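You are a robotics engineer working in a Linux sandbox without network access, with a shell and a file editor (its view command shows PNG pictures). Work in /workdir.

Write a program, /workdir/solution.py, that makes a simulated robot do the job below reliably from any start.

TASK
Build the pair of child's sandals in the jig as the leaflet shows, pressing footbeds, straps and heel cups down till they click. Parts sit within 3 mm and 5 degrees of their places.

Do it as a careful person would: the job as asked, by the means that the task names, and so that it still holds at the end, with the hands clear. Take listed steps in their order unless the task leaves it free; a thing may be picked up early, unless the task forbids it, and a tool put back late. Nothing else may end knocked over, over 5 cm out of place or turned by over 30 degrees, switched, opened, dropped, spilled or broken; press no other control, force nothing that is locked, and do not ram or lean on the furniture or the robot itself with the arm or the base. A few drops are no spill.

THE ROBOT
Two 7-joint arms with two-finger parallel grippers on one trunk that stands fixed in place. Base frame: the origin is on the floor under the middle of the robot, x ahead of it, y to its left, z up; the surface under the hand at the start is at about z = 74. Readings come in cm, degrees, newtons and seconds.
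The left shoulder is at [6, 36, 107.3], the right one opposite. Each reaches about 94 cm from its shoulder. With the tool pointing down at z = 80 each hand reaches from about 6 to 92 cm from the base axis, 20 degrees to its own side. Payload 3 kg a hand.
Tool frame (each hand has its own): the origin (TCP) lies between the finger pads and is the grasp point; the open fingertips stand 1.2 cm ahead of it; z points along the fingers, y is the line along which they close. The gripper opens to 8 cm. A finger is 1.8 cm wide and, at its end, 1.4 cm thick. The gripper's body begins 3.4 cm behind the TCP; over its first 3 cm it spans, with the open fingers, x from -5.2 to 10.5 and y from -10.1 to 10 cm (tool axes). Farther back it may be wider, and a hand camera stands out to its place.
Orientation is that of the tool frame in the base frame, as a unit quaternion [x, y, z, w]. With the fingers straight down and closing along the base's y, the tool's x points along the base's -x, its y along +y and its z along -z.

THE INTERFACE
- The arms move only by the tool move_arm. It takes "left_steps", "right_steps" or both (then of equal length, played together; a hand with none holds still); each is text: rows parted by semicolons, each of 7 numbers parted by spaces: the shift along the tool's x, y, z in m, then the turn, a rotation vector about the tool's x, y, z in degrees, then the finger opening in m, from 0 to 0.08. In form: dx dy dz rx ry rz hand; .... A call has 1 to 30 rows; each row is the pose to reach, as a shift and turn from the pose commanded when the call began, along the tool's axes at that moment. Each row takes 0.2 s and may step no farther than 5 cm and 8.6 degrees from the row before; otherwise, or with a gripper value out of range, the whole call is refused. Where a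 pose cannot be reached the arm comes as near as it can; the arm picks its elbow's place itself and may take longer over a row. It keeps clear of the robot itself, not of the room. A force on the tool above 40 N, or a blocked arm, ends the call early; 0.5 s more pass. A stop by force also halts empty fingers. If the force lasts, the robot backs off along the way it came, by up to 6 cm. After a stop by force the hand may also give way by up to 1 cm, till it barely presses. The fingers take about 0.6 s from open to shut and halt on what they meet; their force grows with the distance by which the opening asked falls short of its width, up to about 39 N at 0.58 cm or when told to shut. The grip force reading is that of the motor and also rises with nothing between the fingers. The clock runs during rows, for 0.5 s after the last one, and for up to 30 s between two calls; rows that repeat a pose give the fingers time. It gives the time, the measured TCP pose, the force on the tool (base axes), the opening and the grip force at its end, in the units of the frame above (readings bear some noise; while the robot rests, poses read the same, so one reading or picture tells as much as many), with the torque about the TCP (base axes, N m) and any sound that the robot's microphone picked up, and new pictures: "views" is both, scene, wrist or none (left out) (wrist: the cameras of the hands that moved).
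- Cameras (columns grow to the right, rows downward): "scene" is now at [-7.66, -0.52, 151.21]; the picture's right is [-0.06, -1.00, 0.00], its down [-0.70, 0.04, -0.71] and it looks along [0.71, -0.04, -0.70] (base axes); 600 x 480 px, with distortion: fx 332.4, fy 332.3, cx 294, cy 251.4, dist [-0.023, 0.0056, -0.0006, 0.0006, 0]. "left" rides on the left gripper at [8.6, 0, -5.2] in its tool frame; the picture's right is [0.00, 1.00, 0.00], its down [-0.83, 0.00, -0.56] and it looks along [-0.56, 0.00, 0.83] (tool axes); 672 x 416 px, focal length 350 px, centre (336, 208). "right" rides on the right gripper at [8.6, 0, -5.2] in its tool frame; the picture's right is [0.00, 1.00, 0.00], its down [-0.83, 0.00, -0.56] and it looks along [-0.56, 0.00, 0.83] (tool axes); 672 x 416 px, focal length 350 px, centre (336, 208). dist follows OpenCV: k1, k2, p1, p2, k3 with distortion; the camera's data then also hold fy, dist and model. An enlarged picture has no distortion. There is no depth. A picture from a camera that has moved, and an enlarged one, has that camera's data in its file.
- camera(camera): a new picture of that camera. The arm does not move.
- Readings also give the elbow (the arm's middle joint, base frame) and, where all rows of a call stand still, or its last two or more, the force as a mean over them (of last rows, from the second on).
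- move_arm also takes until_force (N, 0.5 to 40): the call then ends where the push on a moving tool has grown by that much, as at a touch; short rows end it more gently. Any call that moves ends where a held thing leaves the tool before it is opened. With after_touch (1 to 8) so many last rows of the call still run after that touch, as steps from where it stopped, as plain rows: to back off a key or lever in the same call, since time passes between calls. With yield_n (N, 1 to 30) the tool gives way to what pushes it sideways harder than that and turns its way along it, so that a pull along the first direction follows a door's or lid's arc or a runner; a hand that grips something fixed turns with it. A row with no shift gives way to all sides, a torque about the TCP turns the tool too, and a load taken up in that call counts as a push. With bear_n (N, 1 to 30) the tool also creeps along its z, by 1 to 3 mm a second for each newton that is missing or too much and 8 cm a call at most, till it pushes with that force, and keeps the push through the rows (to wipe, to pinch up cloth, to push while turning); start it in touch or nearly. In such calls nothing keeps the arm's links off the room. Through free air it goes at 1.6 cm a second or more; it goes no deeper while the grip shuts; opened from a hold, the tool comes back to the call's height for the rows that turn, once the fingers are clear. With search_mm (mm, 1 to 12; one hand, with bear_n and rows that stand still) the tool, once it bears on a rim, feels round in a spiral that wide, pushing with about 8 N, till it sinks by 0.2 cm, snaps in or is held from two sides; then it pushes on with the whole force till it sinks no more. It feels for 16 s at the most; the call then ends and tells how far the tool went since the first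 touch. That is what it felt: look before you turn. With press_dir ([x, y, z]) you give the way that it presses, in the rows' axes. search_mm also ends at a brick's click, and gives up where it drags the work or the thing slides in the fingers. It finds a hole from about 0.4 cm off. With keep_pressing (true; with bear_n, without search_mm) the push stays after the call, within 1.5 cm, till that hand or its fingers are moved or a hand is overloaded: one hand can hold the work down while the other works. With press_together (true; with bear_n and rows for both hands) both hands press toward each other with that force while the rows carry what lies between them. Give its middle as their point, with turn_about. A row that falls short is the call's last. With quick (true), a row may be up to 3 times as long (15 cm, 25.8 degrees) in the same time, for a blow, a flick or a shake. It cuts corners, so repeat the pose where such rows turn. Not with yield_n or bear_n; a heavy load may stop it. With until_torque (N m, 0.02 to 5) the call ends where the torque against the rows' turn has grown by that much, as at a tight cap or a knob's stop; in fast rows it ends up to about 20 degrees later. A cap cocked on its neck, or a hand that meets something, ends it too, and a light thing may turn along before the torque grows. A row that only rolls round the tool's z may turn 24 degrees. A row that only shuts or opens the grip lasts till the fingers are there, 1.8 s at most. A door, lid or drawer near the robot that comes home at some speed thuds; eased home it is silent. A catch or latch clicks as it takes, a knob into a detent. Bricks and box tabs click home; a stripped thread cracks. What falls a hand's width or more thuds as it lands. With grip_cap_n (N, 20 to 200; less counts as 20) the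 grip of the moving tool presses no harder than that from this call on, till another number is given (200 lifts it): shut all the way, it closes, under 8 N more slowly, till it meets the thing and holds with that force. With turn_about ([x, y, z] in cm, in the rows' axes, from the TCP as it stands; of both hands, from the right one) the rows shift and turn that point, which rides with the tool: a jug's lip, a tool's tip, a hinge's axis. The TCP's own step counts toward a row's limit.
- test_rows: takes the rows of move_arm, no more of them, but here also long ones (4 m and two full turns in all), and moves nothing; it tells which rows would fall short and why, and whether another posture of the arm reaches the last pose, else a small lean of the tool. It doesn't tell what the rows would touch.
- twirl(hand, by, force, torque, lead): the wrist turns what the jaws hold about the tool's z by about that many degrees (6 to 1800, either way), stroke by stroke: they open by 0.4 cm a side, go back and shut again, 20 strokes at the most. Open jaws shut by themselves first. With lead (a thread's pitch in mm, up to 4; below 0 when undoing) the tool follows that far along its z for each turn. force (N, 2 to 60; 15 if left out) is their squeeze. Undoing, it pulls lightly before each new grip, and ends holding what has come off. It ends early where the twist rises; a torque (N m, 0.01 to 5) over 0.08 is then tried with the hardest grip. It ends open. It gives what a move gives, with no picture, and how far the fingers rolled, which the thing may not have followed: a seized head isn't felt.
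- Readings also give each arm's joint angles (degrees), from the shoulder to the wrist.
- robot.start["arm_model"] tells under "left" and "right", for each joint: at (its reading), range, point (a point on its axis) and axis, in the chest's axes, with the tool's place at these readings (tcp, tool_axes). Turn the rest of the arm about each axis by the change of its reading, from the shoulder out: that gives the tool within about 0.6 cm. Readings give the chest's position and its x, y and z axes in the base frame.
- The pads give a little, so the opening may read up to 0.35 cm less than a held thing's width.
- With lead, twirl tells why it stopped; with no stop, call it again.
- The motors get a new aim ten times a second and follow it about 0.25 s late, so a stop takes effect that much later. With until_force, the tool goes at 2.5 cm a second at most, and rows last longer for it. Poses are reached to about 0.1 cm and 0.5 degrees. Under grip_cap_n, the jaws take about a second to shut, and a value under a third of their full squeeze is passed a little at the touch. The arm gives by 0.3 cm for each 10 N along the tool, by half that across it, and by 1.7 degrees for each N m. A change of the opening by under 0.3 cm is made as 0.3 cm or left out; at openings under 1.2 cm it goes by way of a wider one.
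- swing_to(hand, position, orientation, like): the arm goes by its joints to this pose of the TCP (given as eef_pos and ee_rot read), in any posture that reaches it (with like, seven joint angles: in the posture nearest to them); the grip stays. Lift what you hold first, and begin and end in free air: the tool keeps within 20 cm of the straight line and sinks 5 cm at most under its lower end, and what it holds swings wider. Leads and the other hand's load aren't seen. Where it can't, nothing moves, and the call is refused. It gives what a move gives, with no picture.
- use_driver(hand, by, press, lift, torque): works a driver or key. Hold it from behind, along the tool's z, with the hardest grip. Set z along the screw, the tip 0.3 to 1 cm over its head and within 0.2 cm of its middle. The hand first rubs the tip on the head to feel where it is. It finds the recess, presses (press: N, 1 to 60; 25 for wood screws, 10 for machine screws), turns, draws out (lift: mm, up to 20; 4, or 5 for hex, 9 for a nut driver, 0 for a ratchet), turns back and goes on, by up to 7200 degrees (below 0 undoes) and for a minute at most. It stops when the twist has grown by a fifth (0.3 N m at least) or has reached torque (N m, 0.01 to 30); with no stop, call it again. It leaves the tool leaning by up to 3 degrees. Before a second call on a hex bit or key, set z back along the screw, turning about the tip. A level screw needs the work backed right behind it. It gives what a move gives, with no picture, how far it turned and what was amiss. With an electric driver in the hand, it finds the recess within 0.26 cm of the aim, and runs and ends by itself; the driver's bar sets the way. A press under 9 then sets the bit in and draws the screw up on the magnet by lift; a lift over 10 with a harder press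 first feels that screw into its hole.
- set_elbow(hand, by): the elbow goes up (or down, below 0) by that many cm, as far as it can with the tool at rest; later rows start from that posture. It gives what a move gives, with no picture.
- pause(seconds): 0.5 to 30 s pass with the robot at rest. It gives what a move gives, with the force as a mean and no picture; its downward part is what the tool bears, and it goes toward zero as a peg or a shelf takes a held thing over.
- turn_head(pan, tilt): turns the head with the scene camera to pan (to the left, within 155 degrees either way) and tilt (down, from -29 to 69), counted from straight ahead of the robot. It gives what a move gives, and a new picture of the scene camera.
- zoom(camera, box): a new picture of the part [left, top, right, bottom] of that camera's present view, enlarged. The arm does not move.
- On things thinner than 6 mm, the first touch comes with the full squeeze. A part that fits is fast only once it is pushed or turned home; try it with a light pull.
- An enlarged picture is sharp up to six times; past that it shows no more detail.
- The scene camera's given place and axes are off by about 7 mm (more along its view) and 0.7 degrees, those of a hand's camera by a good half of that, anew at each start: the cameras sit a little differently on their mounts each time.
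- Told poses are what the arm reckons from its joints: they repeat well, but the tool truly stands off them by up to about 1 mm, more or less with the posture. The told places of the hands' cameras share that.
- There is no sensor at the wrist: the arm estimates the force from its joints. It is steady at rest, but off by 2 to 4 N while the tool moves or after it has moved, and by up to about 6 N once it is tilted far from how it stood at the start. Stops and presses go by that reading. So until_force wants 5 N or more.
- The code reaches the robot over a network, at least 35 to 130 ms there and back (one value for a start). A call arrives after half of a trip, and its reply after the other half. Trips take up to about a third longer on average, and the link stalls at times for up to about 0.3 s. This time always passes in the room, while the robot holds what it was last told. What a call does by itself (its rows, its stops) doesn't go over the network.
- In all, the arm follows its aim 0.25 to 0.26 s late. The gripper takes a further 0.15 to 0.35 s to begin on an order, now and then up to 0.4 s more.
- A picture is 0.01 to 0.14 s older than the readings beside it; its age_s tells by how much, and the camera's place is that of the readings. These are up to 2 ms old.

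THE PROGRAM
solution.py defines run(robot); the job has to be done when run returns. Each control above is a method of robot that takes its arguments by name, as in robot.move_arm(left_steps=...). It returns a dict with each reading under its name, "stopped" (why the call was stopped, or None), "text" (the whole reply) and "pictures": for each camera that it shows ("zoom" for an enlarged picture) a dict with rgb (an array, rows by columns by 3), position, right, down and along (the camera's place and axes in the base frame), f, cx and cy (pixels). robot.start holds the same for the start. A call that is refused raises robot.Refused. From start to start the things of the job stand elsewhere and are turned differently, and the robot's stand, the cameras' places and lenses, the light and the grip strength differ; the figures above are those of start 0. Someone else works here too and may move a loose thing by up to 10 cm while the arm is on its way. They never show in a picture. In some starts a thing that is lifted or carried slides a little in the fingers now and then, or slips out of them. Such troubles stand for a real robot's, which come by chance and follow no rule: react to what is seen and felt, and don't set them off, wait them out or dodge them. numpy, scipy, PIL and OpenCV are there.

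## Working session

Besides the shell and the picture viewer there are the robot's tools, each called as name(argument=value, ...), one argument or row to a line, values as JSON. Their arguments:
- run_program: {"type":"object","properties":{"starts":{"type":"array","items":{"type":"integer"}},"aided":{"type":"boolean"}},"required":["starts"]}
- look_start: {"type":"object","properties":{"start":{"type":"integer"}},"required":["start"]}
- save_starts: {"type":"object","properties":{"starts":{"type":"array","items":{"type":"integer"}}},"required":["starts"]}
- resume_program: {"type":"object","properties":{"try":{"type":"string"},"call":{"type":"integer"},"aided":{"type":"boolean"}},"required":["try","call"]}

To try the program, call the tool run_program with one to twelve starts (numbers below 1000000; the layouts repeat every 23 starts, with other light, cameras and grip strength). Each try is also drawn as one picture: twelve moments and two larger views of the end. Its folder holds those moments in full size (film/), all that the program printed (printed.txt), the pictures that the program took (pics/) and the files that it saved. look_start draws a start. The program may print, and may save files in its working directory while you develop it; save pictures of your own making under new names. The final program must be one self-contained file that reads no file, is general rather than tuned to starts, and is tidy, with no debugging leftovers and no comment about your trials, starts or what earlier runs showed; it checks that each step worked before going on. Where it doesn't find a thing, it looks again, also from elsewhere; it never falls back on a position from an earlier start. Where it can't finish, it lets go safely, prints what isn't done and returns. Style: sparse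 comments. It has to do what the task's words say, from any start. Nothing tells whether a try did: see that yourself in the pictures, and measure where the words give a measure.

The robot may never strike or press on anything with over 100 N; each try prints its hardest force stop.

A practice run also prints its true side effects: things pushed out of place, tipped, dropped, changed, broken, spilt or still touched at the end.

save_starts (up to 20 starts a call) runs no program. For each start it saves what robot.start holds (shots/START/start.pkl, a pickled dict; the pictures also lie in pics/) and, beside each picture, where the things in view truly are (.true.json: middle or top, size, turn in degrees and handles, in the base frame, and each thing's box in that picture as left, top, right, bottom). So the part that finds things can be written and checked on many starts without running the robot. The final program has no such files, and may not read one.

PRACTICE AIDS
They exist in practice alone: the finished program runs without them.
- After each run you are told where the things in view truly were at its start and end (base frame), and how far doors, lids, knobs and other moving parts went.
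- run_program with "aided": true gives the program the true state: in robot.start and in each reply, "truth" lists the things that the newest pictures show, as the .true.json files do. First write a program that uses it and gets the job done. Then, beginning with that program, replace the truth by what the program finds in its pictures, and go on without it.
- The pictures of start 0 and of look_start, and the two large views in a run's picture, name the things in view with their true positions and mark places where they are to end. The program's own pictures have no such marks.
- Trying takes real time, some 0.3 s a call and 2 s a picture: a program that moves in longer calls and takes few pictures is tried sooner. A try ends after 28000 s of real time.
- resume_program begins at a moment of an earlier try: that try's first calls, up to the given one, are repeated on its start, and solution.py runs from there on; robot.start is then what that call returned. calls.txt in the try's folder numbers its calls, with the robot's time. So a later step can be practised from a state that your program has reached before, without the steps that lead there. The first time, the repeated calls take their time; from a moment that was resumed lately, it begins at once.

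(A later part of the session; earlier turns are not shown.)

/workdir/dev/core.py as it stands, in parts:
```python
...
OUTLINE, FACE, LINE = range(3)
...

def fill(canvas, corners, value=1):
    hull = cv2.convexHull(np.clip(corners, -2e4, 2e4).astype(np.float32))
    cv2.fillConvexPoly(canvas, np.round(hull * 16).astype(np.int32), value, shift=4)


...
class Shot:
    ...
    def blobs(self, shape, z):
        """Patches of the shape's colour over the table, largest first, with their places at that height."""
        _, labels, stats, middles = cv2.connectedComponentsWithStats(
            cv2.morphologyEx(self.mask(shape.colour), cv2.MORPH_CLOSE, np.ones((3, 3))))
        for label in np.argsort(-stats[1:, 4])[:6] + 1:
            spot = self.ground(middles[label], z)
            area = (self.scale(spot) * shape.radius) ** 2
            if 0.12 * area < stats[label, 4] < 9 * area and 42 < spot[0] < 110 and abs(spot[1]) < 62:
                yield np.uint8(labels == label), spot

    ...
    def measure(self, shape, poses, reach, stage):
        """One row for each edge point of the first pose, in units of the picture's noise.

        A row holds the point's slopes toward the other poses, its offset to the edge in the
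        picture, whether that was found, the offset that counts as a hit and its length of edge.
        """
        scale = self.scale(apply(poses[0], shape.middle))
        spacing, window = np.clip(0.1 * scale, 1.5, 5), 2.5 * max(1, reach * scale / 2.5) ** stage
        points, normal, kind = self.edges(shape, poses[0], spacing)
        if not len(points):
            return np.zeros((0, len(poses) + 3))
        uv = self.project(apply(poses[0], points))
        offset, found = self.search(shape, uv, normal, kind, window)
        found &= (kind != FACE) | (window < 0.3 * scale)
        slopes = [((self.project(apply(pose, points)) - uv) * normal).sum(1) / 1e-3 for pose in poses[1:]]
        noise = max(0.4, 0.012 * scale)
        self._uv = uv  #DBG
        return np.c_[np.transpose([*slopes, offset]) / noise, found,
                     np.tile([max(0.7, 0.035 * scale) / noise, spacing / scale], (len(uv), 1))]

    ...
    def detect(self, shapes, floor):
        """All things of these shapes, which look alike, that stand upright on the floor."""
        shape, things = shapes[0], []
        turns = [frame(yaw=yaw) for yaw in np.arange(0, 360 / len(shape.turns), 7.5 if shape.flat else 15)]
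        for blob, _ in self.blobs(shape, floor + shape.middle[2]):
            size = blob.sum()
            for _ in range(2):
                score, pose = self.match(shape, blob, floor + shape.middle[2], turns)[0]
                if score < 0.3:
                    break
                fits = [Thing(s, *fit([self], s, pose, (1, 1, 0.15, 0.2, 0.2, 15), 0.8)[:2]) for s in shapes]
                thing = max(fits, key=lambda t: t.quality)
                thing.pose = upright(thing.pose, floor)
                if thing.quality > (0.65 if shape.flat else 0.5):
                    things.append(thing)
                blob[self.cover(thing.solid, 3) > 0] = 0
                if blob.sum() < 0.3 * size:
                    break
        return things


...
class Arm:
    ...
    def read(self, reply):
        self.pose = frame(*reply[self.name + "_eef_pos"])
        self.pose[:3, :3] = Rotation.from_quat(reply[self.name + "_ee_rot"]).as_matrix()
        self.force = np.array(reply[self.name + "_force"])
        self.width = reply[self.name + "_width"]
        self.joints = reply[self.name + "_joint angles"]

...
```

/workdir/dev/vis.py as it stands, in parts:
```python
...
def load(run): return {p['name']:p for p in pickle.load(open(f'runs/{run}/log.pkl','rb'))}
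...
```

```bash
cd /workdir && sed -n 950,1400p dev/core.py
```

```text
    def fallen(self, thing):
        return slant(thing.pose) > 0.5 or abs(thing.pose[2, 3] - self.floor) > 0.05

    def apart_from(self, shot, shape, things):
        """The picture without the leaflet and without those of the things that look like the shape."""
        return shot.without([self.leaflet, *[thing for thing in things if thing.shape.colour == shape.colour]])

    def observe(self, shot):
        """Brings the list of loose parts up to date; returns those that this picture shows."""
        seen = []
        for index in range(len(STEPS)):
            shapes, old, keep = self.wanted(index), self.lying(index), []
            if not shapes:
                continue
            view = self.apart_from(shot, shapes[0], self.placed.values())
            fresh = view.detect(shapes, self.floor)
            for thing in old:
                if self.fallen(thing) and fit([view], thing.shape, thing.pose, [0.15] * 3 + [1.5] * 3, 0.3).quality > 0.45:
                    fresh = [thing] + [other for other in fresh if norm(other.middle - thing.middle) > 2.5]
            for thing in sorted(fresh, key=lambda t: -t.quality) + old:
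                twin = next((other for other in keep if norm(thing.middle - other.middle) < 2), None)
                if twin is None:
                    others = [other for other in [*self.loose, *self.placed.values()] if other not in old]
                    share = 1 if thing in fresh else view.without(others).shows(thing)
                    if share is None or share > 0.4:
                        keep.append(thing)
                elif twin.shape is not thing.shape and twin.quality < min(0.8, thing.quality):
                    keep[keep.index(twin)] = thing
            keep = keep[:len(self.open_sides(index)) + 1]
            self.loose = [thing for thing in self.loose if thing not in old] + keep
            seen += [thing for thing in keep if thing in fresh]
        return seen

    def examine(self, index, spot):
        """Looks from three sides for a part that lies anyhow near the spot."""
        shapes, shots, blobs = self.wanted(index), [], []
        shape, known = shapes[0], [*self.placed.values(), *self.loose]
        arm = min(self.arms, key=lambda hand: norm(spot - hand.shoulder))
        self.use(arm)
        bearing = 0.6 * arm.roll(frame(*spot) @ DOWN)[1]
        for yaw, tilt, spin in (0, 22, 180), (45 * arm.side, 8, 0), (-45 * arm.side, 8, 0):
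            try:
                self.view_from(arm, spot, 15 + 1.3 * shape.radius, bearing + yaw, tilt, spin)
            except self.troubles:
                continue
            region = spot + block(*[(-shape.radius - 2.5, shape.radius + 2.5)] * 2, (-2, 2))
            shot = self.apart_from(arm.look(region), shape, known)
            blob = shot.mask(shape.colour) & shot.cover([region])
            patches = [patch for patch, at in shot.blobs(shape, spot[2]) if norm(at - spot) < shape.radius + 4]
            if patches:
                shots.append(shot)
                blobs.append(patches[0] | blob & grown(patches[0], shot.scale(spot)))
                middle = np.mean(np.nonzero(blobs[-1]), axis=1)[::-1]
                spot = crossing(shots, blobs) if len(shots) > 1 else shot.ground(middle, spot[2])
                spot[2] = np.clip(spot[2], self.floor + 0.5, self.floor + 7)
        turns = [frame(yaw=yaw) for yaw in range(0, 360, 6)] if shape.flat else TUMBLES
        found = []
        for shot, blob in zip(shots, blobs) if len(shots) > 1 else ():
            for (_, pose), kind in product(shot.match(shape, blob, spot[2], turns)[:2 if shape.flat else 8], shapes):
                for spread, reach in ((1, 1, 1, 15, 15, 15), 0.9), ((0.5, 0.5, 0.5, 8, 8, 8), 0.45):
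                    result = fit(shots, kind, pose, spread, reach, pose @ frame(*kind.middle))
                    pose = result.pose
                if apply(pose, kind.points)[:, 2].min() > self.floor - 0.5:
                    found.append((result.support * result.quality, Thing(kind, pose, result.quality)))
        _, thing = max(found, key=lambda pair: pair[0], default=(0, None))
        dbg("EXAMINED", shape.name, spot, len(shots), *((thing.shape.name, pp(thing.pose), thing.quality) if thing else ()), _n[0])  #DBG
        if thing:  #DBG
            for shot in shots: shot.__dict__.pop("_im", None); shot._root.__dict__.pop("_im", None)  #DBG
            fit(shots, thing.shape, thing.pose, [0.01] * 6, 0.2)  #DBG
        if thing and thing.quality > 0.4:
            if slant(thing.pose) < (1.2 if shape.flat else 6) and abs(thing.pose[2, 3] - self.floor) < 0.3:
                thing.pose = upright(thing.pose, self.floor)
            self.loose.append(thing)

    def survey(self, index):
        """Looks over the table, from more and more places, till the parts of this step are found."""
        for thing in self.lying(index):
            if thing.quality == 0:
                self.loose.remove(thing)
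                self.examine(index, thing.middle)
        tried = []
        for lookout in LOOKOUTS:
            if not self.missing(index):
                break
            shot = self.overview(*lookout)
            self.observe(shot)
            for shape in self.missing(index)[:1]:
                rest = self.apart_from(shot, shape, [*self.placed.values(), *self.loose])
                spots = [spot for _, spot in rest.blobs(shape, self.floor + 1.5) if abs(spot[1]) < 56 and spot[0] < 100]
                for spot in [spot for spot in spots if all(norm(spot - other) > 3 for other in tried)][:1]:
                    tried.append(spot)
                    self.examine(index, spot)

    # ---- planning

    def seat(self, index, side):
        step = STEPS[index]
        if step.base is None:
            return self.jig.pose @ frame(0, side * SPACING)
        return self.placed[step.base, side].pose @ step.seat

    def stance(self, arm, relief, poses, grip, width, opening):
        """The cheapest of these poses of a part to hold it at, and its cost."""
        best, tools = (np.inf, None), np.array(poses) @ grip
        leans = lean_cost(-tools[:, 2, 2])
        for i in np.argsort(leans):
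            if leans[i] >= best[0]:
                break
            cost = leans[i] + arm.strain(tools[i])
            if cost < best[0]:
                tips, body = apply(tools[i], finger_points(opening, width)), apply(tools[i], BODY)
                room = min(ROOM[1] - body[:, 1].max(), body[:, 1].min() - ROOM[0])
                if room > 0 and relief.gap(tips, 0.2) > 0.1 and relief.gap(body, 0.6) > 0.4:
                    cost += 3 * (relief.gap(tips, 0.6) < 0.1) + 3 * (relief.gap(body, 1.6) < 0.9) + max(0, 4 - room)
                    cost += sum(4 for other, bad in self.shunned if other is arm and np.dot(apart(tools[i], bad), (1, 0.2)) < 1.9)
                    best = min(best, (cost, poses[i]), key=lambda pair: pair[0])
        return best

    def plan(self, thing, goals, relief):
        """The cheapest hand and grip that take the part to one of the goals."""
        best = NO_PLAN
        sources, goals = (np.array([pose @ turn for pose in poses for turn in thing.shape.turns])
                          for poses in ([thing.pose], goals))
        costs, holds, widths = GRIPS[thing.shape]
        least = costs + sum(lean_cost(-holds[:, :3, 2] @ poses[:, 2, :3].T).min(1) for poses in (sources, goals))
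        for i in np.argsort(least):
            for arm, play in product(self.arms, (1.4, 0.6)):
                cost = costs[i] + 3 * (play < 1)
                if least[i] + 3 * (play < 1) < best.cost:
                    first, start = self.stance(arm, relief, sources, holds[i], widths[i], widths[i] + play)
                    if cost + first < best.cost:
                        second, end = self.stance(arm, relief, goals, holds[i], widths[i], widths[i] + 0.6)
                        if cost + first + second < best.cost:
                            best = Plan(cost + first + second, arm, holds[i], widths[i], widths[i] + play, start, end)
            if least[i] >= best.cost:
                break
        return best

    def stopovers(self, shape, relief):
        """Free places among the parts' first places, best those that both hands reach."""
        spots = []
        for x, y in product(np.arange(54, 82, 2.0), np.arange(-40, 41, 2.0)):
            pose = frame(x, y, self.floor, heading(self.jig.pose))
            if cv2.pointPolygonTest(self.field, (x, y), True) > shape.radius / 2 - 2:
                if relief.gap(apply(pose, level(shape.points[::3, :2], 0)), 2.4) > -0.1:
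                    spots.append((max(arm.stretch(raised(pose, 2) @ DOWN) for arm in self.arms), x, y, pose))
        chosen = []
        for _, _, _, pose in sorted(spots, key=lambda spot: spot[:3]):
            if len(chosen) < 8 and all(apart(pose, other)[0] > 4.5 for other in chosen):
                chosen.append(pose)
        return chosen

    def route(self, index, side, thing, relief):
        """The cheapest way to the seat: its cost, its first leg and whether that leg is the only one."""
        goal = self.seat(index, side)
        direct = self.plan(thing, [goal], relief)
        best = (direct.cost, direct, True)
        for spot in self.stopovers(thing.shape, relief) if direct.cost > 16 else ():
            first = self.plan(thing, [spot], relief)
            if first.cost + 10 < best[0]:
                cost = first.cost + 10 + self.plan(Thing(thing.shape, spot), [goal], relief).cost
                if cost < best[0]:
                    best = (cost, first, False)
        return best

    def righting(self, thing):
        """A move to a free place that leaves the part as near to upright as a hand can turn it."""
        relief = self.relief(thing)
        spots = self.stopovers(thing.shape, relief)
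        for left in 0, 5, 10, 20, 35, 70, 90, 110:
            if spots and (left == 0 or left < slant(thing.pose) - 20):
                poses = [spot @ frame(yaw=yaw) @ pitch(angle)
                         for spot, yaw, angle in product(spots[::2], range(0, 360, 90), {left, -left})]
                plan = self.plan(thing, [raised(pose, self.floor + 0.3 - apply(pose, thing.shape.points)[:, 2].min())
                                         for pose in poses], relief)
                if plan.arm:
                    return plan
        return NO_PLAN

    def pairs(self, index):
        """Which part may go to which foot. Straps and cups keep their order from left to right."""
        sides, things = self.open_sides(index), self.lying(index)
        if STEPS[index].depth == TAB and len(sides) == len(things) == 2:
            place, side = self.waiting.get(index, ((75, 500, 0), 1))
            return list(zip((side, -side), sorted(things, key=lambda thing: norm(thing.middle - place))))
        return [(side, thing) for side in sides for thing in things if thing.shape is STEPS[index].shapes[side]]

    def choose(self, index):
        """The foot and the part to do next: one that has fallen, else so that its mate is not hemmed in."""
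        pairs = self.pairs(index)
        if not pairs:
            raise Trouble("no %s was found" % self.wanted(index)[0].name)
        ways = []
        for side, thing in [pair for pair in pairs if self.fallen(pair[1])] or pairs:
            cost, plan, direct = self.route(index, side, thing, self.relief(thing))
            if cost < min([way[0] for way in ways], default=np.inf):
                seated = [Thing(thing.shape, self.seat(index, side))]
                cost += min([self.route(index, -side, other, self.relief(other, seated))[0] for foot, other in pairs
                             if foot != side and other is not thing and not self.fallen(other)] + [100])
            ways.append((cost, side, thing, plan, direct))
        _, side, thing, plan, direct = min(ways, key=lambda way: way[0])
        for foot, other in pairs:
            if foot != side and other is not thing:
                self.waiting[index] = (other.middle, foot)
        return (side, thing, plan, direct) if plan.arm else (side, thing, self.righting(thing), False)

    # ---- handling

    def pick(self, thing, plan):
        arm, shape, fallen = plan.arm, thing.shape, self.fallen(thing)

        def grasp_at(pose):
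            pose = min((pose @ turn for turn in shape.turns), key=lambda turned: apart(turned, plan.source)[1])
            if shape is PAD:
                pose = frame(*pose[:3, 3] - plan.source[:3, 3]) @ plan.source
            return pose @ plan.grip

        self.use(arm)
        self.travel(arm, raised(grasp_at(thing.pose), 10), 8)
        seen = [t for t in self.observe(arm.look()) if t.shape is shape and norm(t.middle - thing.middle) < 1.5]
        if not seen and thing not in self.loose:
            raise Trouble("the %s is not where it was" % shape.name)
        thing, hover = (seen or [thing])[0], max(3, np.ptp(thing.points[:, 2]))
        thing.quality = 0
        relief, grasp = self.relief(thing), grasp_at(thing.pose)
        if min(relief.gap(apply(grasp, finger_points(plan.opening, plan.width)), 0.1), relief.gap(apply(grasp, BODY), 0.2)) < 0:
            raise Trouble("the %s is hemmed in" % shape.name)
        arm.move(raised(grasp, hover), opening=plan.opening)
        shot = self.apart_from(arm.look(padded(thing.points, 1.2)), shape, self.placed.values())
        found = fit([shot], shape, thing.pose, (0.15, 0.15, 0.15, 1, 1, 1) if fallen else (0.3, 0.3, 0.05, 0.15, 0.15, 2), 0.5)
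        dbg("pick", shape.name, arm.name, pp(found.pose), found.quality)  #DBG
        if found.quality < (0.35 if fallen else 0.6):
            raise Trouble("the %s does not lie as it seemed to" % shape.name)
        thing.pose = found.pose if fallen else upright(found.pose, self.floor)
        grasp = grasp_at(thing.pose)
        arm.move(raised(grasp, hover - 0.6))
        if arm.feel(grasp, 7, 0.4) and arm.pose[2, 3] > grasp[2, 3] + 0.35:
            raise Trouble("the fingers met something beside the %s" % shape.name)
        arm.grip(0)
        if not 0.3 < arm.width / plan.width < 1.35:
            arm.grip(plan.opening)
            raise Trouble("the fingers did not get the %s" % shape.name)
        self.loose.remove(thing)
        arm.held = held = Load(shape, inv(arm.pose) @ grasp @ inv(plan.grip), plan.width, grasp @ inv(plan.grip))

        # The squeeze centres the part between the fingers and may shift a tapering one.
        held.pose[1, 3] = inv(plan.grip)[1, 3]
        shot, pose, pivot = arm.look(thing.points), arm.pose @ held.pose, frame(*arm.pose[:3, 3], heading(arm.pose))
        squeeze, leeway = (held.squeeze(arm), 0.02), (0.3 if shape.flat else 0.1 if shape is HEEL_CUP else 0.02)
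        found = fit([shot], shape, pose, (leeway, 0.1, 0.02, 0.2, 0.2, 1.5), 0.4, pivot, squeeze)
        found = refit(shot, shape, pose, found, [frame(x) for x in (0, 0.6, -0.6)], (0.4, 0.1, 0.03, 2, 2, 2), pivot, squeeze)
        dbg("  gripped", untwist(inv(arm.pose) @ found.pose @ plan.grip), found.quality, arm.width, found.squeeze - squeeze[0])  #DBG
        if found.quality > 0.45:
            held.pose, held.bias = inv(arm.pose) @ found.pose, found.squeeze - squeeze[0]
        arm.move(raised(grasp, 2.5), step=1.0)

    def check_grip(self, arm, shot):
        """Sees how the part sits in the fingers."""
        held = arm.held
        if arm.width < 0.3 * held.width:
            raise Trouble("the %s has slipped out" % held.shape.name)
        pose, squeeze = arm.pose @ held.pose, held.squeeze(arm)
        first = fit([shot], held.shape, pose, (0.02, 0.05, 0.02, 0.5, 0.3, 0.7), 0.12, arm.pose, (squeeze, 0.015))
        dbg("  grip", untwist(inv(arm.pose) @ first.pose @ inv(held.pose)), first.quality, first.support, arm.width, first.squeeze - squeeze)  #DBG
        shifts = [twist([x, 0, z, 0, turn, 0]) for turn in (0, 8, -8) for x, z in ((0, 0), (0, 0.6), (0.6, 0), (-0.6, 0))]
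        found = refit(shot, held.shape, pose, first, shifts, (0.4, 0.05, 0.4, 1, 8, 1), arm.pose, (squeeze, 0.003))
        if found is not first: dbg("SLID", held.shape.name, untwist(inv(arm.pose) @ found.pose @ inv(held.pose)), first.quality, found.quality, _n[0])  #DBG
        if found.quality < 0.3:
            raise Trouble("the %s is not in the fingers as it should be" % held.shape.name)
        held.pose = inv(arm.pose) @ found.pose
        return Thing(held.shape, found.pose)

    def check_base(self, index, side, shot):
        """Sees where the part lies that takes this step's part."""
        key = (STEPS[index].base, side)
        base = self.placed.get(key, self.jig)
        shot = shot.without([thing for at, thing in self.placed.items() if base is self.jig or at[0] > key[0]])
        found = fit([shot], base.shape, base.pose, (0.15, 0.15, 0.02, 0.05, 0.05, 0.5), 0.3)
        dbg("  base", base.shape.name, untwist(inv(base.pose) @ found.pose), found.quality)  #DBG
        if found.quality > 0.55:
            base.pose = upright(found.pose, base.pose[2, 3])

    @staticmethod
    def release(arm):
        arm.grip(arm.held.width + 0.6)
        arm.held = None
        arm.move(raised(arm.pose, 1.5), raised(arm.pose, 8), step=1.5)

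    def set_down(self, arm, spot, look=True):
        self.travel(arm, raised(spot @ inv(arm.held.pose), 2))
        if look:
            self.check_grip(arm, arm.look(apply(arm.pose, arm.held.points)))
        tool, thing = spot @ inv(arm.held.pose), Thing(arm.held.shape, spot)
        arm.move(raised(tool, 1.3))
        arm.feel(raised(tool, -0.7), 5, 0.15)
        thing.quality = float(not self.fallen(thing))
        self.loose.append(thing)
        self.release(arm)

    def hover(self, arm, index, side, turn):
        """Carries the part to just above its seat and takes the measure of both."""
        step = STEPS[index]

        def inspect(base):
            shot = arm.look(np.vstack([apply(arm.pose, arm.held.points), padded(self.seat(index, side)[None, :3, 3], 3.5)]))
            held = self.check_grip(arm, shot)
            if base:
                self.check_base(index, side, shot.without([held]))

        # A footbed would hide its outsole, so it waits beside it for the first look.
        covers = arm.held.shape in KINDS[2]
        aside = frame(*self.jig.pose[:3, 1] * 6.5 * arm.side * covers)
        self.travel(arm, aside @ raised(self.seat(index, side) @ turn @ inv(arm.held.pose), step.depth + 2 + 1.5 * covers))
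        inspect(True)
        low = raised(self.seat(index, side) @ turn @ inv(arm.held.pose), step.depth + 0.8)
        arm.move(raised(low, max(0, arm.aim[2, 3] - low[2, 3])), low, step=1.8)
        inspect(not covers)

    def insert(self, arm, index, side, turn):
        """Puts the part into its seat; returns the foot that got it and whether it clicked."""
        step, held = STEPS[index], arm.held

        def pinched():
            return step.depth == TAB and arm.width < 0.85 * held.width

        self.hover(arm, index, side, turn)
        if pinched() and len(self.open_sides(index)) == 2 and not self.swapped[index]:
            # Its tabs are too close together for these slots, so its mate gets this foot.
            self.swapped[index], side = True, -side
            dbg("SWAP", held.shape.name)  #DBG
            if index in self.waiting:
                self.waiting[index] = (self.waiting[index][0], -side)
            if self.stance(arm, self.relief(), [self.seat(index, side) @ turn], inv(held.pose), held.width, held.width + 0.6)[1] is None:
                raise Trouble("the %s has to change hands" % held.shape.name)
            self.hover(arm, index, side, turn)
        tool = self.seat(index, side) @ turn @ inv(held.pose)

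        def report(word):  #DBG
            dbg("  " + word, untwist(inv(self.seat(index, side)) @ arm.pose @ held.pose @ inv(turn)), arm.force)  #DBG

        arm.play([raised(tool, step.depth + 0.5)] * 2)
        tool = frame(*(tool[:2, 3] - arm.pose[:2, 3]) * 0.6) @ tool
        arm.play([raised(tool, step.depth + 0.18)] * 2)
        clicks = arm.clicks
        arm.feel(raised(tool, -0.6), 8, 0.12)
        report("in")  #DBG
        if not pinched():
            if arm.pose[2, 3] - tool[2, 3] > step.depth * 0.55 and arm.clicks == clicks:
                arm.bear([arm.aim] * 2, 12, search_mm=4)
                report("SEARCHED")  #DBG
                tool = frame(*arm.pose[:2, 3] - tool[:2, 3]) @ tool
            if arm.width < 0.3 * held.width:
                raise Trouble("the %s has slipped out" % held.shape.name)
            if arm.clicks == clicks:
                if arm.pose[2, 3] - tool[2, 3] > step.depth * 0.55:
                    raise Trouble("the %s would not go in" % held.shape.name)
                if step.presses:
                    arm.push_home(tool)
        self.placed[index, side] = Thing(held.shape, self.seat(index, side))
        self.release(arm)
        return side, arm.clicks > clicks

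    def fingertips(self, spot, opening, relief, favourite=None):
        """The best hand and tool pose for the fingertips to bear on the spot."""
        ways = []
        for arm, tilt, spin in product(self.arms, range(0, 51, 5), (0, 180)):
            grip = pitch(-tilt) @ tool_pose((0.7 * (tilt > 0), 0, 1.2), spin=spin)
            cost = self.stance(arm, relief, [spot], grip, opening, opening)[0] + (tilt / 8) ** 2
            ways.append((cost + 8 * (arm is not favourite) + apart(arm.pose, spot @ grip)[1] / 90, arm, spot @ grip))
        cost, arm, tool = min(ways, key=lambda way: way[0])
        if cost == np.inf:
            raise Trouble("the fingertips have no room")
        self.use(arm)
        self.travel(arm, raised(tool, 2))
        arm.grip(opening)
        arm.move(raised(tool, 1))
        return arm, tool

    def press(self, arm, index, side):
        """Pushes the part home with the fingertips; tells whether it clicked."""
        thing = self.placed[index, side]
        for x, opening in STEPS[index].presses:
            arm, tool = self.fingertips(thing.pose @ frame(x, 0, thing.shape.height), opening, self.relief(thing), arm)
            clicks = arm.clicks
            arm.feel(raised(tool, -0.8), 8, 0.12)
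            dbg("PRESS", thing.shape.name, untwist(inv(tool) @ arm.pose))  #DBG
            if arm.clicks == clicks and abs(arm.pose[2, 3] - tool[2, 3]) < 0.6:
                arm.push_home(tool)
            arm.move(raised(arm.pose, 1.5), raised(arm.pose, 8), step=1.5)
            if arm.clicks > clicks:
                return True
        return False

    def drag(self, thing):
        """Pulls a part that no hand can take toward free room, with the fingertips on its top."""
        relief, points = self.relief(thing), apply(thing.pose, np.vstack(thing.shape.pieces))
        top = points[points[:, 2] > points[:, 2].max() - 0.15]
        spot = top[norm(top - thing.middle, axis=1).argmin()]
        ways = []
        for yaw in range(0, 360, 20):
            way = frame(yaw=yaw)[:3, 0]
            rubs = sum(max(0, -relief.gap(points[::3] + far * way + [0, 0, 0.1], 0.2)) for far in (1, 2, 3, 4, 5))
            ways.append((rubs + 0.1 * norm(thing.middle[:2] + 4 * way[:2] - (60, np.sign(spot[1]) * 22)), way))
        way = min(ways, key=lambda pair: pair[0])[1]
        thing.quality = 0
        dbg("DRAG", thing.shape.name, spot, way)  #DBG
        arm, tool = self.fingertips(frame(*spot, heading(self.jig.pose)), 0, relief)
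        arm.feel(raised(tool, -0.6), 5, 0.12)
        arm.bear(arm.line(arm.aim, frame(*4 * way) @ arm.aim, 0.3), 5)
        thing.pose = frame(*3 * way) @ thing.pose
        arm.move(raised(arm.pose, 1.5), raised(arm.pose, 8), step=1.5)

    def sits(self, shot, index, side):
        """Whether the picture shows the part in its seat."""
        step, thing = STEPS[index], self.placed[index, side]
        shape = thing.shape if thing.shape.flat else thing.shape.above(step.depth)
        shot = shot.without([other for (later, _), other in self.placed.items() if later > index])
        seat = self.seat(index, side)
        found = fit([shot], shape, seat, (0.2, 0.2, 0.1 if step.presses else 0.03, 0.5, 0.5, 2), 0.4)
        miss = untwist(inv(seat) @ found.pose)
        dbg("sits", shape.name, side, miss, found.quality)  #DBG
        thing.pose = upright(found.pose, seat[2, 3]) if shape.flat and found.quality > 0.55 else seat
        return found.quality > 0.5 and norm(miss[:2]) < 0.3 and miss[2] < 0.45 and abs(miss[5]) < 4

    def verify(self, arm, index, side, clicked):
        """Looks at the part just put in, presses it home if it is not, and takes it back if that fails."""
        thing = self.placed[index, side]
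        shot = arm.look(padded(thing.points, 2))
        if thing.shape not in KINDS[2]:
            self.check_base(index, side, shot)
        sits = self.sits(shot, index, side)
        if not clicked and not (sits and (not STEPS[index].presses or self.press(arm, index, side))):
            self.take_back(index, side)

    def take_back(self, index, side):
        thing = self.placed.pop((index, side))
        self.loose.append(Thing(thing.shape, thing.pose, 0))
        raise Trouble("the %s is not home" % thing.shape.name)

    def recover(self):
        """Empties the hands and lifts them."""
        for arm in self.arms:
            held = arm.held
            if held and arm.width > 0.3 * held.width:
                arm.move(raised(arm.pose, 2), step=1.5)
                relief, spot = self.relief(), None
                spots = [spot @ turn for spot in self.stopovers(held.shape, relief) for turn in held.shape.turns]
                if spots:
                    spot = self.stance(arm, relief, spots, inv(held.pose), held.width, held.width + 0.6)[1]
                self.set_down(arm, held.source if spot is None else spot, look=False)
            arm.held = None
```

```bash
cd /workdir && sed -n 1400,1470p dev/core.py; cat dev/debug.py dev/build.py dev/t_detect.py dev/t_plan.py dev/resume.py dev/replay.py dev/mont.py
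```

```text
            arm.held = None
            if arm.pose[2, 3] < self.floor + 12:
                arm.move(raised(arm.pose, self.floor + 13 - arm.pose[2, 3]), step=1.5)

    def advance(self, index):
        """Brings one part of this step into its seat, or nearer to it."""
        self.survey(index)
        side, thing, plan, direct = self.choose(index)
        if not plan.arm:
            return self.drag(thing)
        dbg("PLAN", thing.shape.name, side, plan.cost, direct, plan.arm.name, pp(plan.grip)[[0, 2, 4, 5]], plan.opening, _n[0])  #DBG
        if slant(plan.goal) > 1 or self.fallen(thing): dbg("RIGHTING", slant(thing.pose), slant(plan.goal), direct)  #DBG
        turn = inv(self.seat(index, side)) @ plan.goal
        try:
            self.pick(thing, plan)
            if not direct:
                return self.set_down(plan.arm, plan.goal)
            self.verify(plan.arm, index, *self.insert(plan.arm, index, side, turn))
        except self.troubles:
            self.shunned.append((plan.arm, plan.source @ plan.grip))
            raise

    def prepare(self):
        self.find_jig()
        self.floor = np.mean([self.calibrate(arm) for arm in self.arms[::-1]])
        self.jig.pose = upright(self.jig.pose, self.floor + BOARD)
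        shots = [self.overview(*lookout) for lookout in LOOKOUTS[:3]]
        self.find_leaflet(shots)
        for shot in shots:
            self.observe(shot)
        for index in range(len(STEPS)):
            self.survey(index)
        for t in self.loose: dbg("   .", t.shape.name, t.middle, heading(t.pose), t.quality)  #DBG
        self.field = cv2.convexHull(np.vstack([t.points[:, :2] for t in [self.jig, *self.loose]]).astype(np.float32))

    def undone(self):
        return [(index, side) for index in range(len(STEPS)) for side in self.open_sides(index)]

    def build(self):
        self.prepare()
        tries = Counter()
        while self.undone():
            index = self.undone()[0][0]
            tries[index] += 1
            if tries[index] > 14:
                raise Trouble("the %s failed too often" % self.wanted(index)[0].name)
            try:
                self.advance(index)
            except self.troubles as trouble:
                dbg("TROUBLE", trouble, _n[0])  #DBG
                self.recover()

    def finish(self):
        self.recover()
        for arm in self.arms:
            self.park(arm)


def run(robot):
    job = Job(robot)
    for stage in job.build, job.finish:
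        try:
            stage()
        except job.troubles as trouble:
            print("Stopped:", trouble)
    for index, side in job.undone():
        print("Not done: the %s of the %s sandal" % (STEPS[index].shapes[side].name.split(FEET[side])[-1].strip(), FEET[side]))
import os,sys,pickle,time,traceback
LOG=sys.stdout if os.environ.get('REPLAY') else open('log.txt','w')
_n=[0]; CAP=1000
OVER=os.environ.get('OVER','1')=='1'
QUIET=False
def dbg(*a):
    if QUIET: return
    print(*[np.round(x,2).tolist() if isinstance(x,np.ndarray) else round(float(x),2) if isinstance(x,(float,np.floating)) else x for x in a],flush=True,file=LOG)
    if LOG is not sys.stdout and str(a[0]).strip().startswith(('TROUBLE','SLID','SWAP','EXAMINED','DRAG','RIGHTING','SEARCHED','PRESS')): print(*[np.round(x,1).tolist() if isinstance(x,np.ndarray) else round(float(x),2) if isinstance(x,(float,np.floating)) else str(x)[:70] for x in a])
def pp(T): return np.r_[T[:3,3],Rotation.from_matrix(T[:3,:3]).as_euler('xyz',degrees=True)]
def overlay(shot,shape,uv,good,quality):
    if not OVER or QUIET: return
    shot=shot._root
    if not hasattr(shot,'_im'): shot._im=shot.rgb.astype('u1').copy(); shot._k=0
    for p,g in zip(uv,good): cv2.circle(shot._im,tuple(int(v) for v in np.round(p*8)),6,(0,255,0) if g else (255,0,0),-1,cv2.LINE_AA,3)
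    shot._k+=1
    cv2.putText(shot._im,'%s %.2f'%(shape.name,quality),(4,14+14*shot._k),0,.45,(255,255,0),1,cv2.LINE_AA)
    os.makedirs('dbg',exist_ok=True); cv2.imwrite('dbg/%03d.jpg'%shot._id,shot._im[...,::-1],[1,88])
def overlays(shots,shape,parts,good):
    k=0
    for shot,p in zip(shots,parts):
        if len(p): overlay(shot,shape,shot._uv,good[k:k+len(p)],good.mean())
        k+=len(p)
_init=Shot.__init__
def _i(s,*a,**k): _init(s,*a,**k); s._id=_n[0]; s._root=s
Shot.__init__=_i
class Rec:
    def __init__(s,r): s._r=r; s.start=r.start; s.Refused=r.Refused; s.log=[('start',{},s._slim(r.start))]
    def _slim(s,r):
        r=dict(r); r['pictures']={k:{**p,'rgb':cv2.imencode('.png',p['rgb'])[1]} for k,p in r.get('pictures',{}).items()}; return r
    def __getattr__(s,name):
        def call(**k):
            if _n[0]>=CAP: raise SystemExit('call cap')
            r=getattr(s._r,name)(**k); _n[0]+=1; s.log.append((name,k,s._slim(r)))
            extra=[l for l in r['text'].split('\n') if name=='move_arm' and not l.startswith(('left','right','chest','head','clock'))]
            if extra: dbg('     [%d]'%_n[0],' | '.join(extra).replace('the force on the tool changed by as much as was asked; the commanded pose now lies on the row\'s line, as far along as the tool got','force')[:200])
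            return r
        return call
_run=run
def run(robot):
    rec=Rec(robot); t=time.process_time()
    try: _run(rec)
    finally:
        if OVER and not os.environ.get('REPLAY'): pickle.dump(rec.log,open('rec.pkl','wb'))
        print('cpu %.0f calls %d'%(time.process_time()-t,_n[0]))
import sys,re
src=open('/workdir/dev/core.py').read()
if 'final' in sys.argv:
    src=''.join(l for l in src.splitlines(True) if not l.rstrip().endswith('#DBG'))
else:
    src+='\n'+open('/workdir/dev/debug.py').read()
    for a in sys.argv[1:]:
        if a.startswith('resume:'): src+='\nRUN,NCALL=%r,%s\n'%tuple(a.split(':')[1:])+open('/workdir/dev/resume.py').read()
        else: src+='\n'+open(a).read()
compile(src,'solution.py','exec')
open('/workdir/solution.py','w').write(src)
import sys,os,pickle,json,time,types; sys.path.insert(0,'/workdir/dev')
import numpy as np,replay
g=replay.module(); os.system('rm -rf /tmp/rp; mkdir -p /tmp/rp'); os.chdir('/tmp/rp')
names=['outsole','pad','footbed','toe','instep','cup']
for s in map(int,sys.argv[1:]):
    st=pickle.load(open(f'/workdir/shots/{s}/start.pkl','rb'));rb=types.SimpleNamespace(start=st)
    for side,h in((1,'left'),(-1,'right')):
        g['_n'][0]=s*2+(side<0);arm=g['Arm'](rb,side);shot=g['Shot'](st['pictures'][h],arm)
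        tr=[o for o in json.load(open(f'/workdir/shots/{s}/pics/000_{h}.true.json'))['things'] if 'box' in o and 'size' in o];t0=time.time();out=[]
        for n,k in zip(names,g['KINDS']):
            T=[o for o in tr if n in o['name']];D=shot.detect(k,74.)
            for t in D:
                o=min(T,key=lambda o:np.linalg.norm(t.middle-o['centre']),default=None)
                if o is None or np.linalg.norm(t.middle-o['centre'])>2: out.append('FALSE %s %s %.2f'%(n,t.middle.round(),t.quality));continue
                T.remove(o);dy=(g['heading'](t.pose)-o['yaw']-90+90*(len(t.shape.turns)==2)+180*(len(t.shape.turns)!=2))%(180 if len(t.shape.turns)==2 else 360)-(90 if len(t.shape.turns)==2 else 180)
                if t.quality<(0.8 if t.shape.flat else 0.6) or (abs(dy)>5 and n!='pad') or ('foot' in o['name'] and t.shape.name.split()[0] not in o['name']): out.append('%s %.2f'%(n[:3],t.quality)+(' YAW%d'%dy if abs(dy)>5 and n!='pad' else '')+(' FOOT' if 'foot' in o['name'] and t.shape.name.split()[0] not in o['name'] else ''))
            out+=['MISS %s %s'%(n,o['box']) for o in T if o['box'][3]<318 and min(o['box'])>2 and o['box'][2]<670]
        print(s,h,'%.1fs'%(time.time()-t0),arm.cast.round(2),'; '.join(out))
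"""plans every layout offline from the true poses; optional jitter of one part"""
import sys,os,pickle,json,time,types; sys.path.insert(0,'/workdir/dev')
import numpy as np,replay
g=replay.module(); globals().update({k:v for k,v in g.items() if not k.startswith('__')}); os.makedirs('/tmp/rp',exist_ok=True); os.chdir('/tmp/rp')
names=['outsole','pad','footbed','toe','instep','cup']
def setup(s):
    st=pickle.load(open(f'/workdir/shots/{s}/start.pkl','rb'));rb=types.SimpleNamespace(start=st,Refused=KeyError)
    job=Job(rb); T={}
    for c in ('scene','left','right'):
        for o in json.load(open(f'/workdir/shots/{s}/pics/000_{c}.true.json'))['things']: T[(o['name'],tuple(o['centre']))]=o
    for o in T.values():
        for i,n in enumerate(names):
            if n in o['name']:
                sh=STEPS[i].shapes[-1 if 'right' in o['name'] else 1]
                job.loose.append(Thing(sh,frame(*o['centre'][:2],74,o['yaw']+90)@frame(*-sh.middle[:2])))
    best=None
    for arm in job.arms:
        shot=Shot(st['pictures'][arm.name],arm)
        for blob,_ in shot.blobs(JIG,74.8):
            _,pose=shot.match(JIG,blob,74.4,[frame(yaw=y) for y in range(-20,21,4)])[0]
            f=fit([shot],JIG,pose,(1,1,.5,.5,.5,5),1.)
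            if abs(f.pose[1,3])<25 and (best is None or f.quality>best[0].quality): best=(f,shot)
    job.jig=Thing(JIG,upright(best[0].pose,74.8)); job.find_leaflet([Shot(st['pictures'][a.name],a) for a in job.arms])
    job.field=cv2.convexHull(np.vstack([t.points[:,:2] for t in [job.jig,*job.loose]]).astype(np.float32))
    return job
def simulate(job):
    out=[]
    for i in range(6):
        for _ in range(6):
            if not job.open_sides(i): break
            try:
                side,thing,plan,direct=job.choose(i)
                if not plan.arm: raise Trouble('no plan')
            except Trouble as e:
                out.append('FAIL '+str(e)+str([t.middle.round() for t in job.lying(i)]))
                for side in job.open_sides(i): job.placed[i,side]=Thing(STEPS[i].shapes[side],job.seat(i,side))
                job.loose=[t for t in job.loose if t not in job.lying(i)]; break
            out.append('%s%s%.0f%s'%(names[i][:2],plan.arm.name[0].upper(),plan.cost,'' if direct else '>'))
            job.loose.remove(thing)
            if direct: job.placed[i,side]=Thing(thing.shape,job.seat(i,side))
            else: job.loose.append(Thing(thing.shape,plan.goal))
    return out
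if __name__=='__main__':
  g['dbg']=lambda *a:None
  for s in map(int,sys.argv[1:]):
    job=setup(s); t0=time.time(); out=simulate(job)
    print(s,pp(job.jig.pose)[[0,1,5]].round(),(inv(job.jig.pose)@job.leaflet.pose)[:2,3].round(),'%.0fs'%(time.time()-t0),*out,flush=True)
class Resumed:
    def __init__(s,robot):
        s.r=robot; s.Refused=robot.Refused; s.i=0
        s.log=pickle.load(open('/workdir/runs/%s/rec.pkl'%RUN,'rb'))[:NCALL+1]
        for _,_,r in s.log:
            for p in r['pictures'].values(): p['rgb']=cv2.imdecode(p['rgb'],1)
        s.start=s.log[0][2]
    def __getattr__(s,name):
        def call(**k):
            global QUIET
            s.i+=1; QUIET=s.i<NCALL-6
            if s.i>NCALL: return getattr(s.r,name)(**k)
            assert s.log[s.i][0]==name,('diverged',s.i,name,s.log[s.i][0])
            return s.log[s.i][2]
        return call
_run2=run
def run(robot): _run2(Resumed(robot))
"""replay.py RUN : runs the current core.py against a recorded run (as long as the calls match)"""
import sys,os,pickle,cv2
os.environ['REPLAY']='1'
def module():
    g={'__name__':'sol'}; exec(compile(open('/workdir/dev/core.py').read()+'\n'+open('/workdir/dev/debug.py').read(),'/workdir/dev/core.py','exec'),g); return g
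def record(run):
    log=pickle.load(open(f'/workdir/runs/{run}/rec.pkl','rb'))
    for _,_,r in log:
        for p in r['pictures'].values(): p['rgb']=cv2.imdecode(p['rgb'],1)
    return log
class End(BaseException): pass
class Fake:
    class Refused(Exception): pass
    def __init__(s,log,stop=10**9): s.log=log; s.i=0; s.start=log[0][2]; s.stop=stop
    def __getattr__(s,name):
        def call(**k):
            s.i+=1
            if s.i>=min(len(s.log),s.stop) or s.log[s.i][0]!=name: raise End('diverged/ended at %d: %s'%(s.i,name))
            return s.log[s.i][2]
        return call
if __name__=='__main__':
    g=module(); f=Fake(record(sys.argv[1]),int(sys.argv[2]) if len(sys.argv)>2 else 10**9)
    os.system('rm -rf /tmp/rp; mkdir -p /tmp/rp'); os.chdir('/tmp/rp')
    try: g['run'](f)
    except End as e: print(e)
import sys,os
from PIL import Image,ImageDraw
def mont(files,out,cols=3,size=None):
    ims=[Image.open(f).convert('RGB') for f in files]
    if size: ims=[i.resize((size,int(size*i.height/i.width)),Image.LANCZOS) for i in ims]
    w=max(i.width for i in ims);h=max(i.height for i in ims)
    W=Image.new('RGB',(w*cols,h*((len(ims)+cols-1)//cols)))
    for k,(i,f) in enumerate(zip(ims,files)):
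        ImageDraw.Draw(i).text((3,3),os.path.basename(f),fill=(255,0,0)); W.paste(i,((k%cols)*w,(k//cols)*h))
    W.save(out)
if __name__=='__main__': mont(sys.argv[4:],sys.argv[1],int(sys.argv[2]),int(sys.argv[3]))
```

```bash
cd /workdir && python3 dev/t_detect.py 2 5 8 14 19 21 && ls /tmp/rp/dbg && python3 dev/mont.py /tmp/m.png 2 672 /tmp/rp/dbg/005.jpg /tmp/rp/dbg/011.jpg /tmp/rp/dbg/017.jpg /tmp/rp/dbg/029.jpg
```

```text
2 left 0.7s [ 0.04 -0.01] 
2 right 1.4s [ 0.03 -0.03] MISS footbed [270, 172, 320, 278]; MISS footbed [185, 206, 258, 301]
5 left 1.1s [ 0.03 -0.02] out 0.80
5 right 1.1s [ 0.02 -0.03] MISS footbed [255, 138, 318, 255]
8 left 1.2s [-0.01 -0.02] FALSE toe [42. 45. 76.] 0.67
8 right 0.9s [-0.   -0.01] foo 0.74; MISS footbed [109, 81, 203, 206]
14 left 0.5s [ 0.05 -0.05] toe 0.50
14 right 1.2s [ 0.04 -0.05] out 0.79; MISS footbed [256, 192, 331, 298]
19 left 0.9s [-0.03  0.04] 
19 right 0.8s [ 0.06 -0.06] MISS footbed [323, 120, 389, 238]; MISS footbed [235, 127, 291, 242]; toe 0.57
21 left 0.9s [-0.01  0.01] 
21 right 1.4s [ 0.05 -0.02] out 0.80; MISS footbed [232, 181, 288, 285]; MISS footbed [133, 211, 202, 306]
004.jpg
005.jpg
010.jpg
011.jpg
016.jpg
017.jpg
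028.jpg
029.jpg
038.jpg
039.jpg
042.jpg
043.jpg
```

View /tmp/m.png

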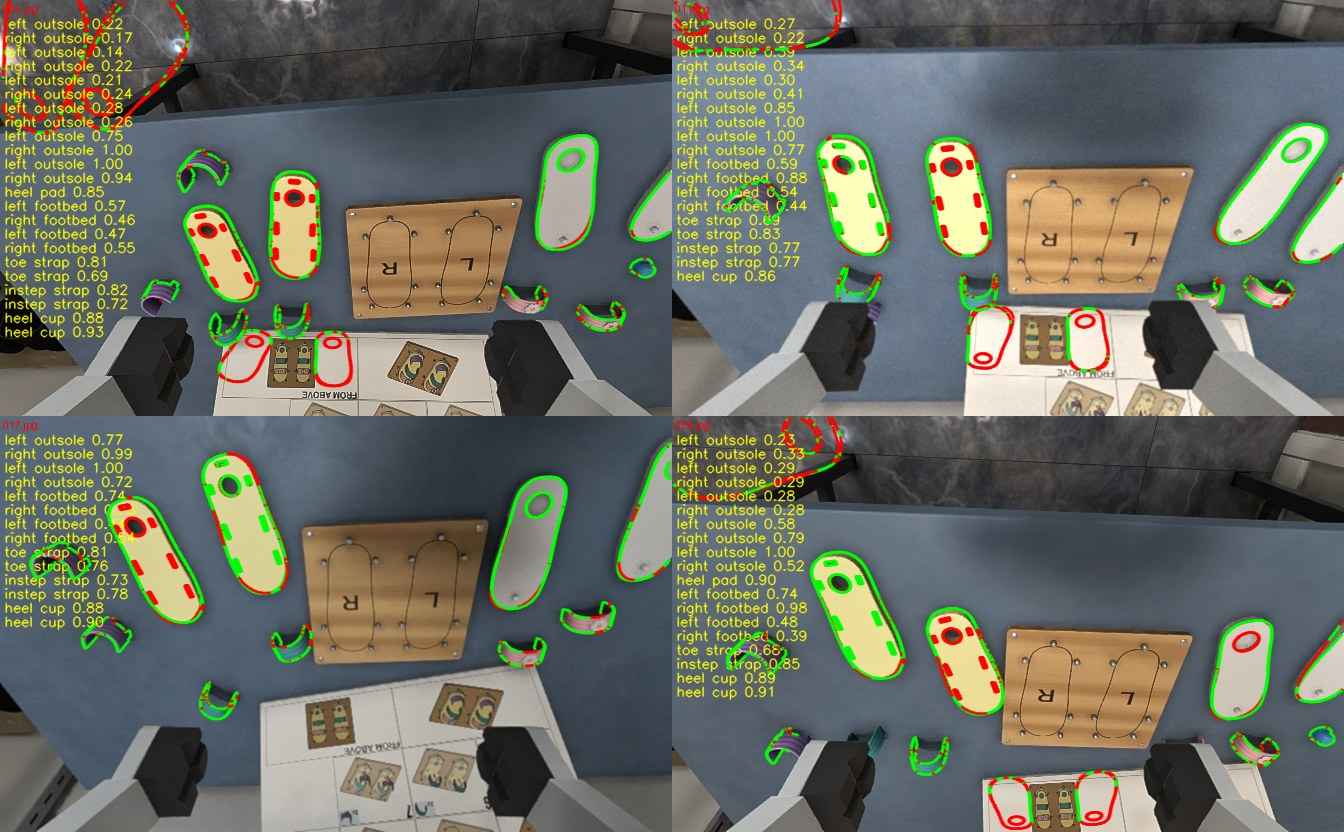

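```bash
cd /workdir && python3 - <<'E'
s=open('dev/core.py').read()
s=s.replace("found &= (kind != FACE) | (window < 0.3 * scale)","found &= (kind != FACE) | (window < max(2.6, 0.3 * scale))")
s=s.replace("""                if thing.quality > (0.65 if shape.flat else 0.5):
""","""                if thing.quality > (0.65 if shape.flat else 0.5) and on_table(thing.middle):
""")
s=s.replace("""            if 0.12 * area < stats[label, 4] < 9 * area and 42 < spot[0] < 110 and abs(spot[1]) < 62:
""","""            if 0.12 * area < stats[label, 4] < 9 * area and on_table(spot):
""")
s=s.replace('''def fill(canvas, corners, value=1):''','''def on_table(spot):
    return 47.5 < spot[0] < 105 and abs(spot[1]) < 62


def fill(canvas, corners, value=1):''')
open('dev/core.py','w').write(s)
E
OVER=0 python3 dev/t_detect.py $(seq 0 22) | awk 'NF>5'; python3 - <<'E'
import json,numpy as np
for s in range(23):
    T={}
    for c in ('scene','left','right'):
        for o in json.load(open(f'/workdir/shots/{s}/pics/000_{c}.true.json'))['things']: T[(o['name'],tuple(o['centre']))]=o
    P=np.array([o['centre'] for o in T.values() if any(n in o['name'] for n in ['outsole','pad','footbed','toe','instep','cup'])])
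    print(s,len(P),P.min(0)[:2],P.max(0)[:2],[(o['name'],o['centre'],o.get('size')) for o in T.values() if not any(n in o['name'] for n in ['outsole','pad','footbed','toe','instep','cup'])])
E
```

```text
0 left 0.6s [ 0.03 -0.  ] 
0 right 0.8s [-0.01  0.02] foo 0.79
1 right 0.7s [ 0.   -0.01] 
2 left 0.6s [ 0.04 -0.01] 
2 right 1.2s [ 0.03 -0.03] 
3 left 0.8s [ 0.01 -0.03] 
3 right 0.7s [ 0.05 -0.04] 
4 left 0.7s [ 0.01 -0.06] 
4 right 1.0s [ 0.02 -0.04] 
5 left 0.8s [ 0.03 -0.02] 
5 right 1.0s [ 0.02 -0.03] 
6 left 0.6s [ 0.03 -0.06] 
6 right 0.9s [ 0.02 -0.04] 
7 left 0.9s [ 0.02 -0.05] 
7 right 0.8s [ 0.05 -0.05] 
8 right 0.8s [-0.   -0.01] foo 0.74
9 right 0.9s [-0.06  0.01] foo 0.72
10 left 0.4s [ 0.04 -0.04] 
10 right 1.0s [ 0.03 -0.03] MISS outsole [521, 165, 619, 280]; toe 0.59
11 left 0.8s [ 0.08 -0.06] 
11 right 0.8s [-0.01 -0.  ] 
12 left 0.7s [ 0.05 -0.08] 
12 right 0.7s [ 0.04 -0.06] foo 0.78; foo 0.80
13 left 0.8s [ 0.04 -0.04] MISS toe [140, 284, 188, 312]
13 right 0.7s [ 0.04 -0.06] 
14 left 0.4s [ 0.05 -0.05] toe 0.50
14 right 0.8s [ 0.04 -0.05] 
15 left 0.6s [ 0.03 -0.01] 
15 right 0.8s [-0.03 -0.  ] 
16 left 0.7s [ 0.02 -0.01] 
16 right 0.7s [ 0.   -0.01] 
17 left 0.6s [ 0.07 -0.06] 
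17 right 0.7s [ 0.08 -0.08] foo 0.67
18 left 0.5s [ 0.07 -0.06] 
18 right 0.9s [-0.01 -0.02] MISS outsole [564, 221, 668, 315]; MISS outsole [471, 218, 577, 310]
19 right 0.7s [ 0.06 -0.06] toe 0.57
20 left 0.7s [ 0.02 -0.03] 
21 right 0.9s [ 0.05 -0.02] 
22 left 0.4s [-0.02  0.04] MISS toe [187, 304, 203, 313]
0 12 [ 59.8 -43.2] [91.5 32.8] [('door lever', [35.5, 63.3, 102.1], None)]
1 12 [ 68.7 -46.9] [89.  31.3] [('door lever', [37.6, 60.7, 102.1], None)]
2 12 [ 60.4 -38.9] [86.4 34.8] [('door lever', [32.9, 63.5, 102.1], None)]
3 12 [ 58.2 -36.5] [87.9 43.1] [('door lever', [30.6, 67.0, 102.1], None)]
4 12 [ 62.  -45.4] [81.2 34.5] [('door lever', [38.1, 61.8, 102.1], None)]
5 12 [ 56.3 -44.5] [87.3 32. ] [('door lever', [36.6, 62.9, 102.1], None)]
6 12 [ 59.7 -41.2] [88.2 35.8] [('door lever', [33.4, 63.9, 102.1], None)]
7 12 [ 62.6 -50.1] [86.2 28.6] [('door lever', [43.0, 60.3, 102.1], None), ('sandal leaflet', [98.1, -12.9, 87.3], [42.0, 19.3, 26.5])]
8 12 [ 62.8 -43.4] [92.2 35.6] [('door lever', [35.9, 62.6, 102.1], None)]
9 12 [ 61.3 -52.9] [83.6 24.9] [('door lever', [42.5, 58.0, 102.1], None)]
10 12 [ 63.6 -42.3] [84.4 34.2] [('door lever', [34.0, 64.4, 102.1], None)]
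11 12 [ 64.3 -42.9] [85.5 31.9] [('door lever', [39.9, 61.2, 102.1], None)]
12 12 [ 66.1 -38.6] [89.8 41.8] [('door lever', [33.5, 65.7, 102.1], None)]
13 12 [ 58.5 -49.4] [88.2 28.8] [('door lever', [39.7, 61.0, 102.1], None), ('sandal leaflet', [99.6, -1.3, 87.3], [42.0, 19.3, 26.5])]
14 12 [ 63.2 -50. ] [84.4 28.1] [('door lever', [40.1, 60.6, 102.1], None)]
15 11 [ 65.5 -52.5] [90.3 29.4] [('door lever', [45.1, 60.3, 102.1], None)]
16 12 [ 60.  -49.2] [82.8 28.6] [('door lever', [40.2, 60.1, 102.1], None)]
17 12 [ 62.1 -42.8] [87.2 38.5] [('door lever', [37.3, 64.3, 102.1], None)]
18 12 [ 59.7 -54.5] [85.3 25.4] [('door lever', [45.5, 57.6, 102.1], None)]
19 12 [ 62.5 -50.2] [87.3 25.6] [('door lever', [44.6, 57.7, 102.1], None)]
20 12 [ 62.7 -44.9] [84. 37.] [('door lever', [35.9, 64.4, 102.1], None)]
21 12 [ 59.6 -41.6] [86.7 35.6] [('door lever', [33.0, 63.5, 102.1], None)]
22 12 [ 64.1 -35.8] [90.5 42.8] [('door lever', [31.0, 67.1, 102.1], None), ('sandal leaflet', [102.0, 6.7, 87.3], [42.0, 19.3, 26.5])]
```

```bash
cd /workdir && ls shots/18/pics; python3 dev/mont.py /tmp/m.png 2 672 shots/18/pics/000_scene.png shots/18/pics/000_right.png shots/9/pics/000_scene.png shots/19/pics/000_scene.png
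```

```text
000_left.json
000_left.png
000_left.true.json
000_right.json
000_right.png
000_right.true.json
000_scene.json
000_scene.png
000_scene.true.json
```

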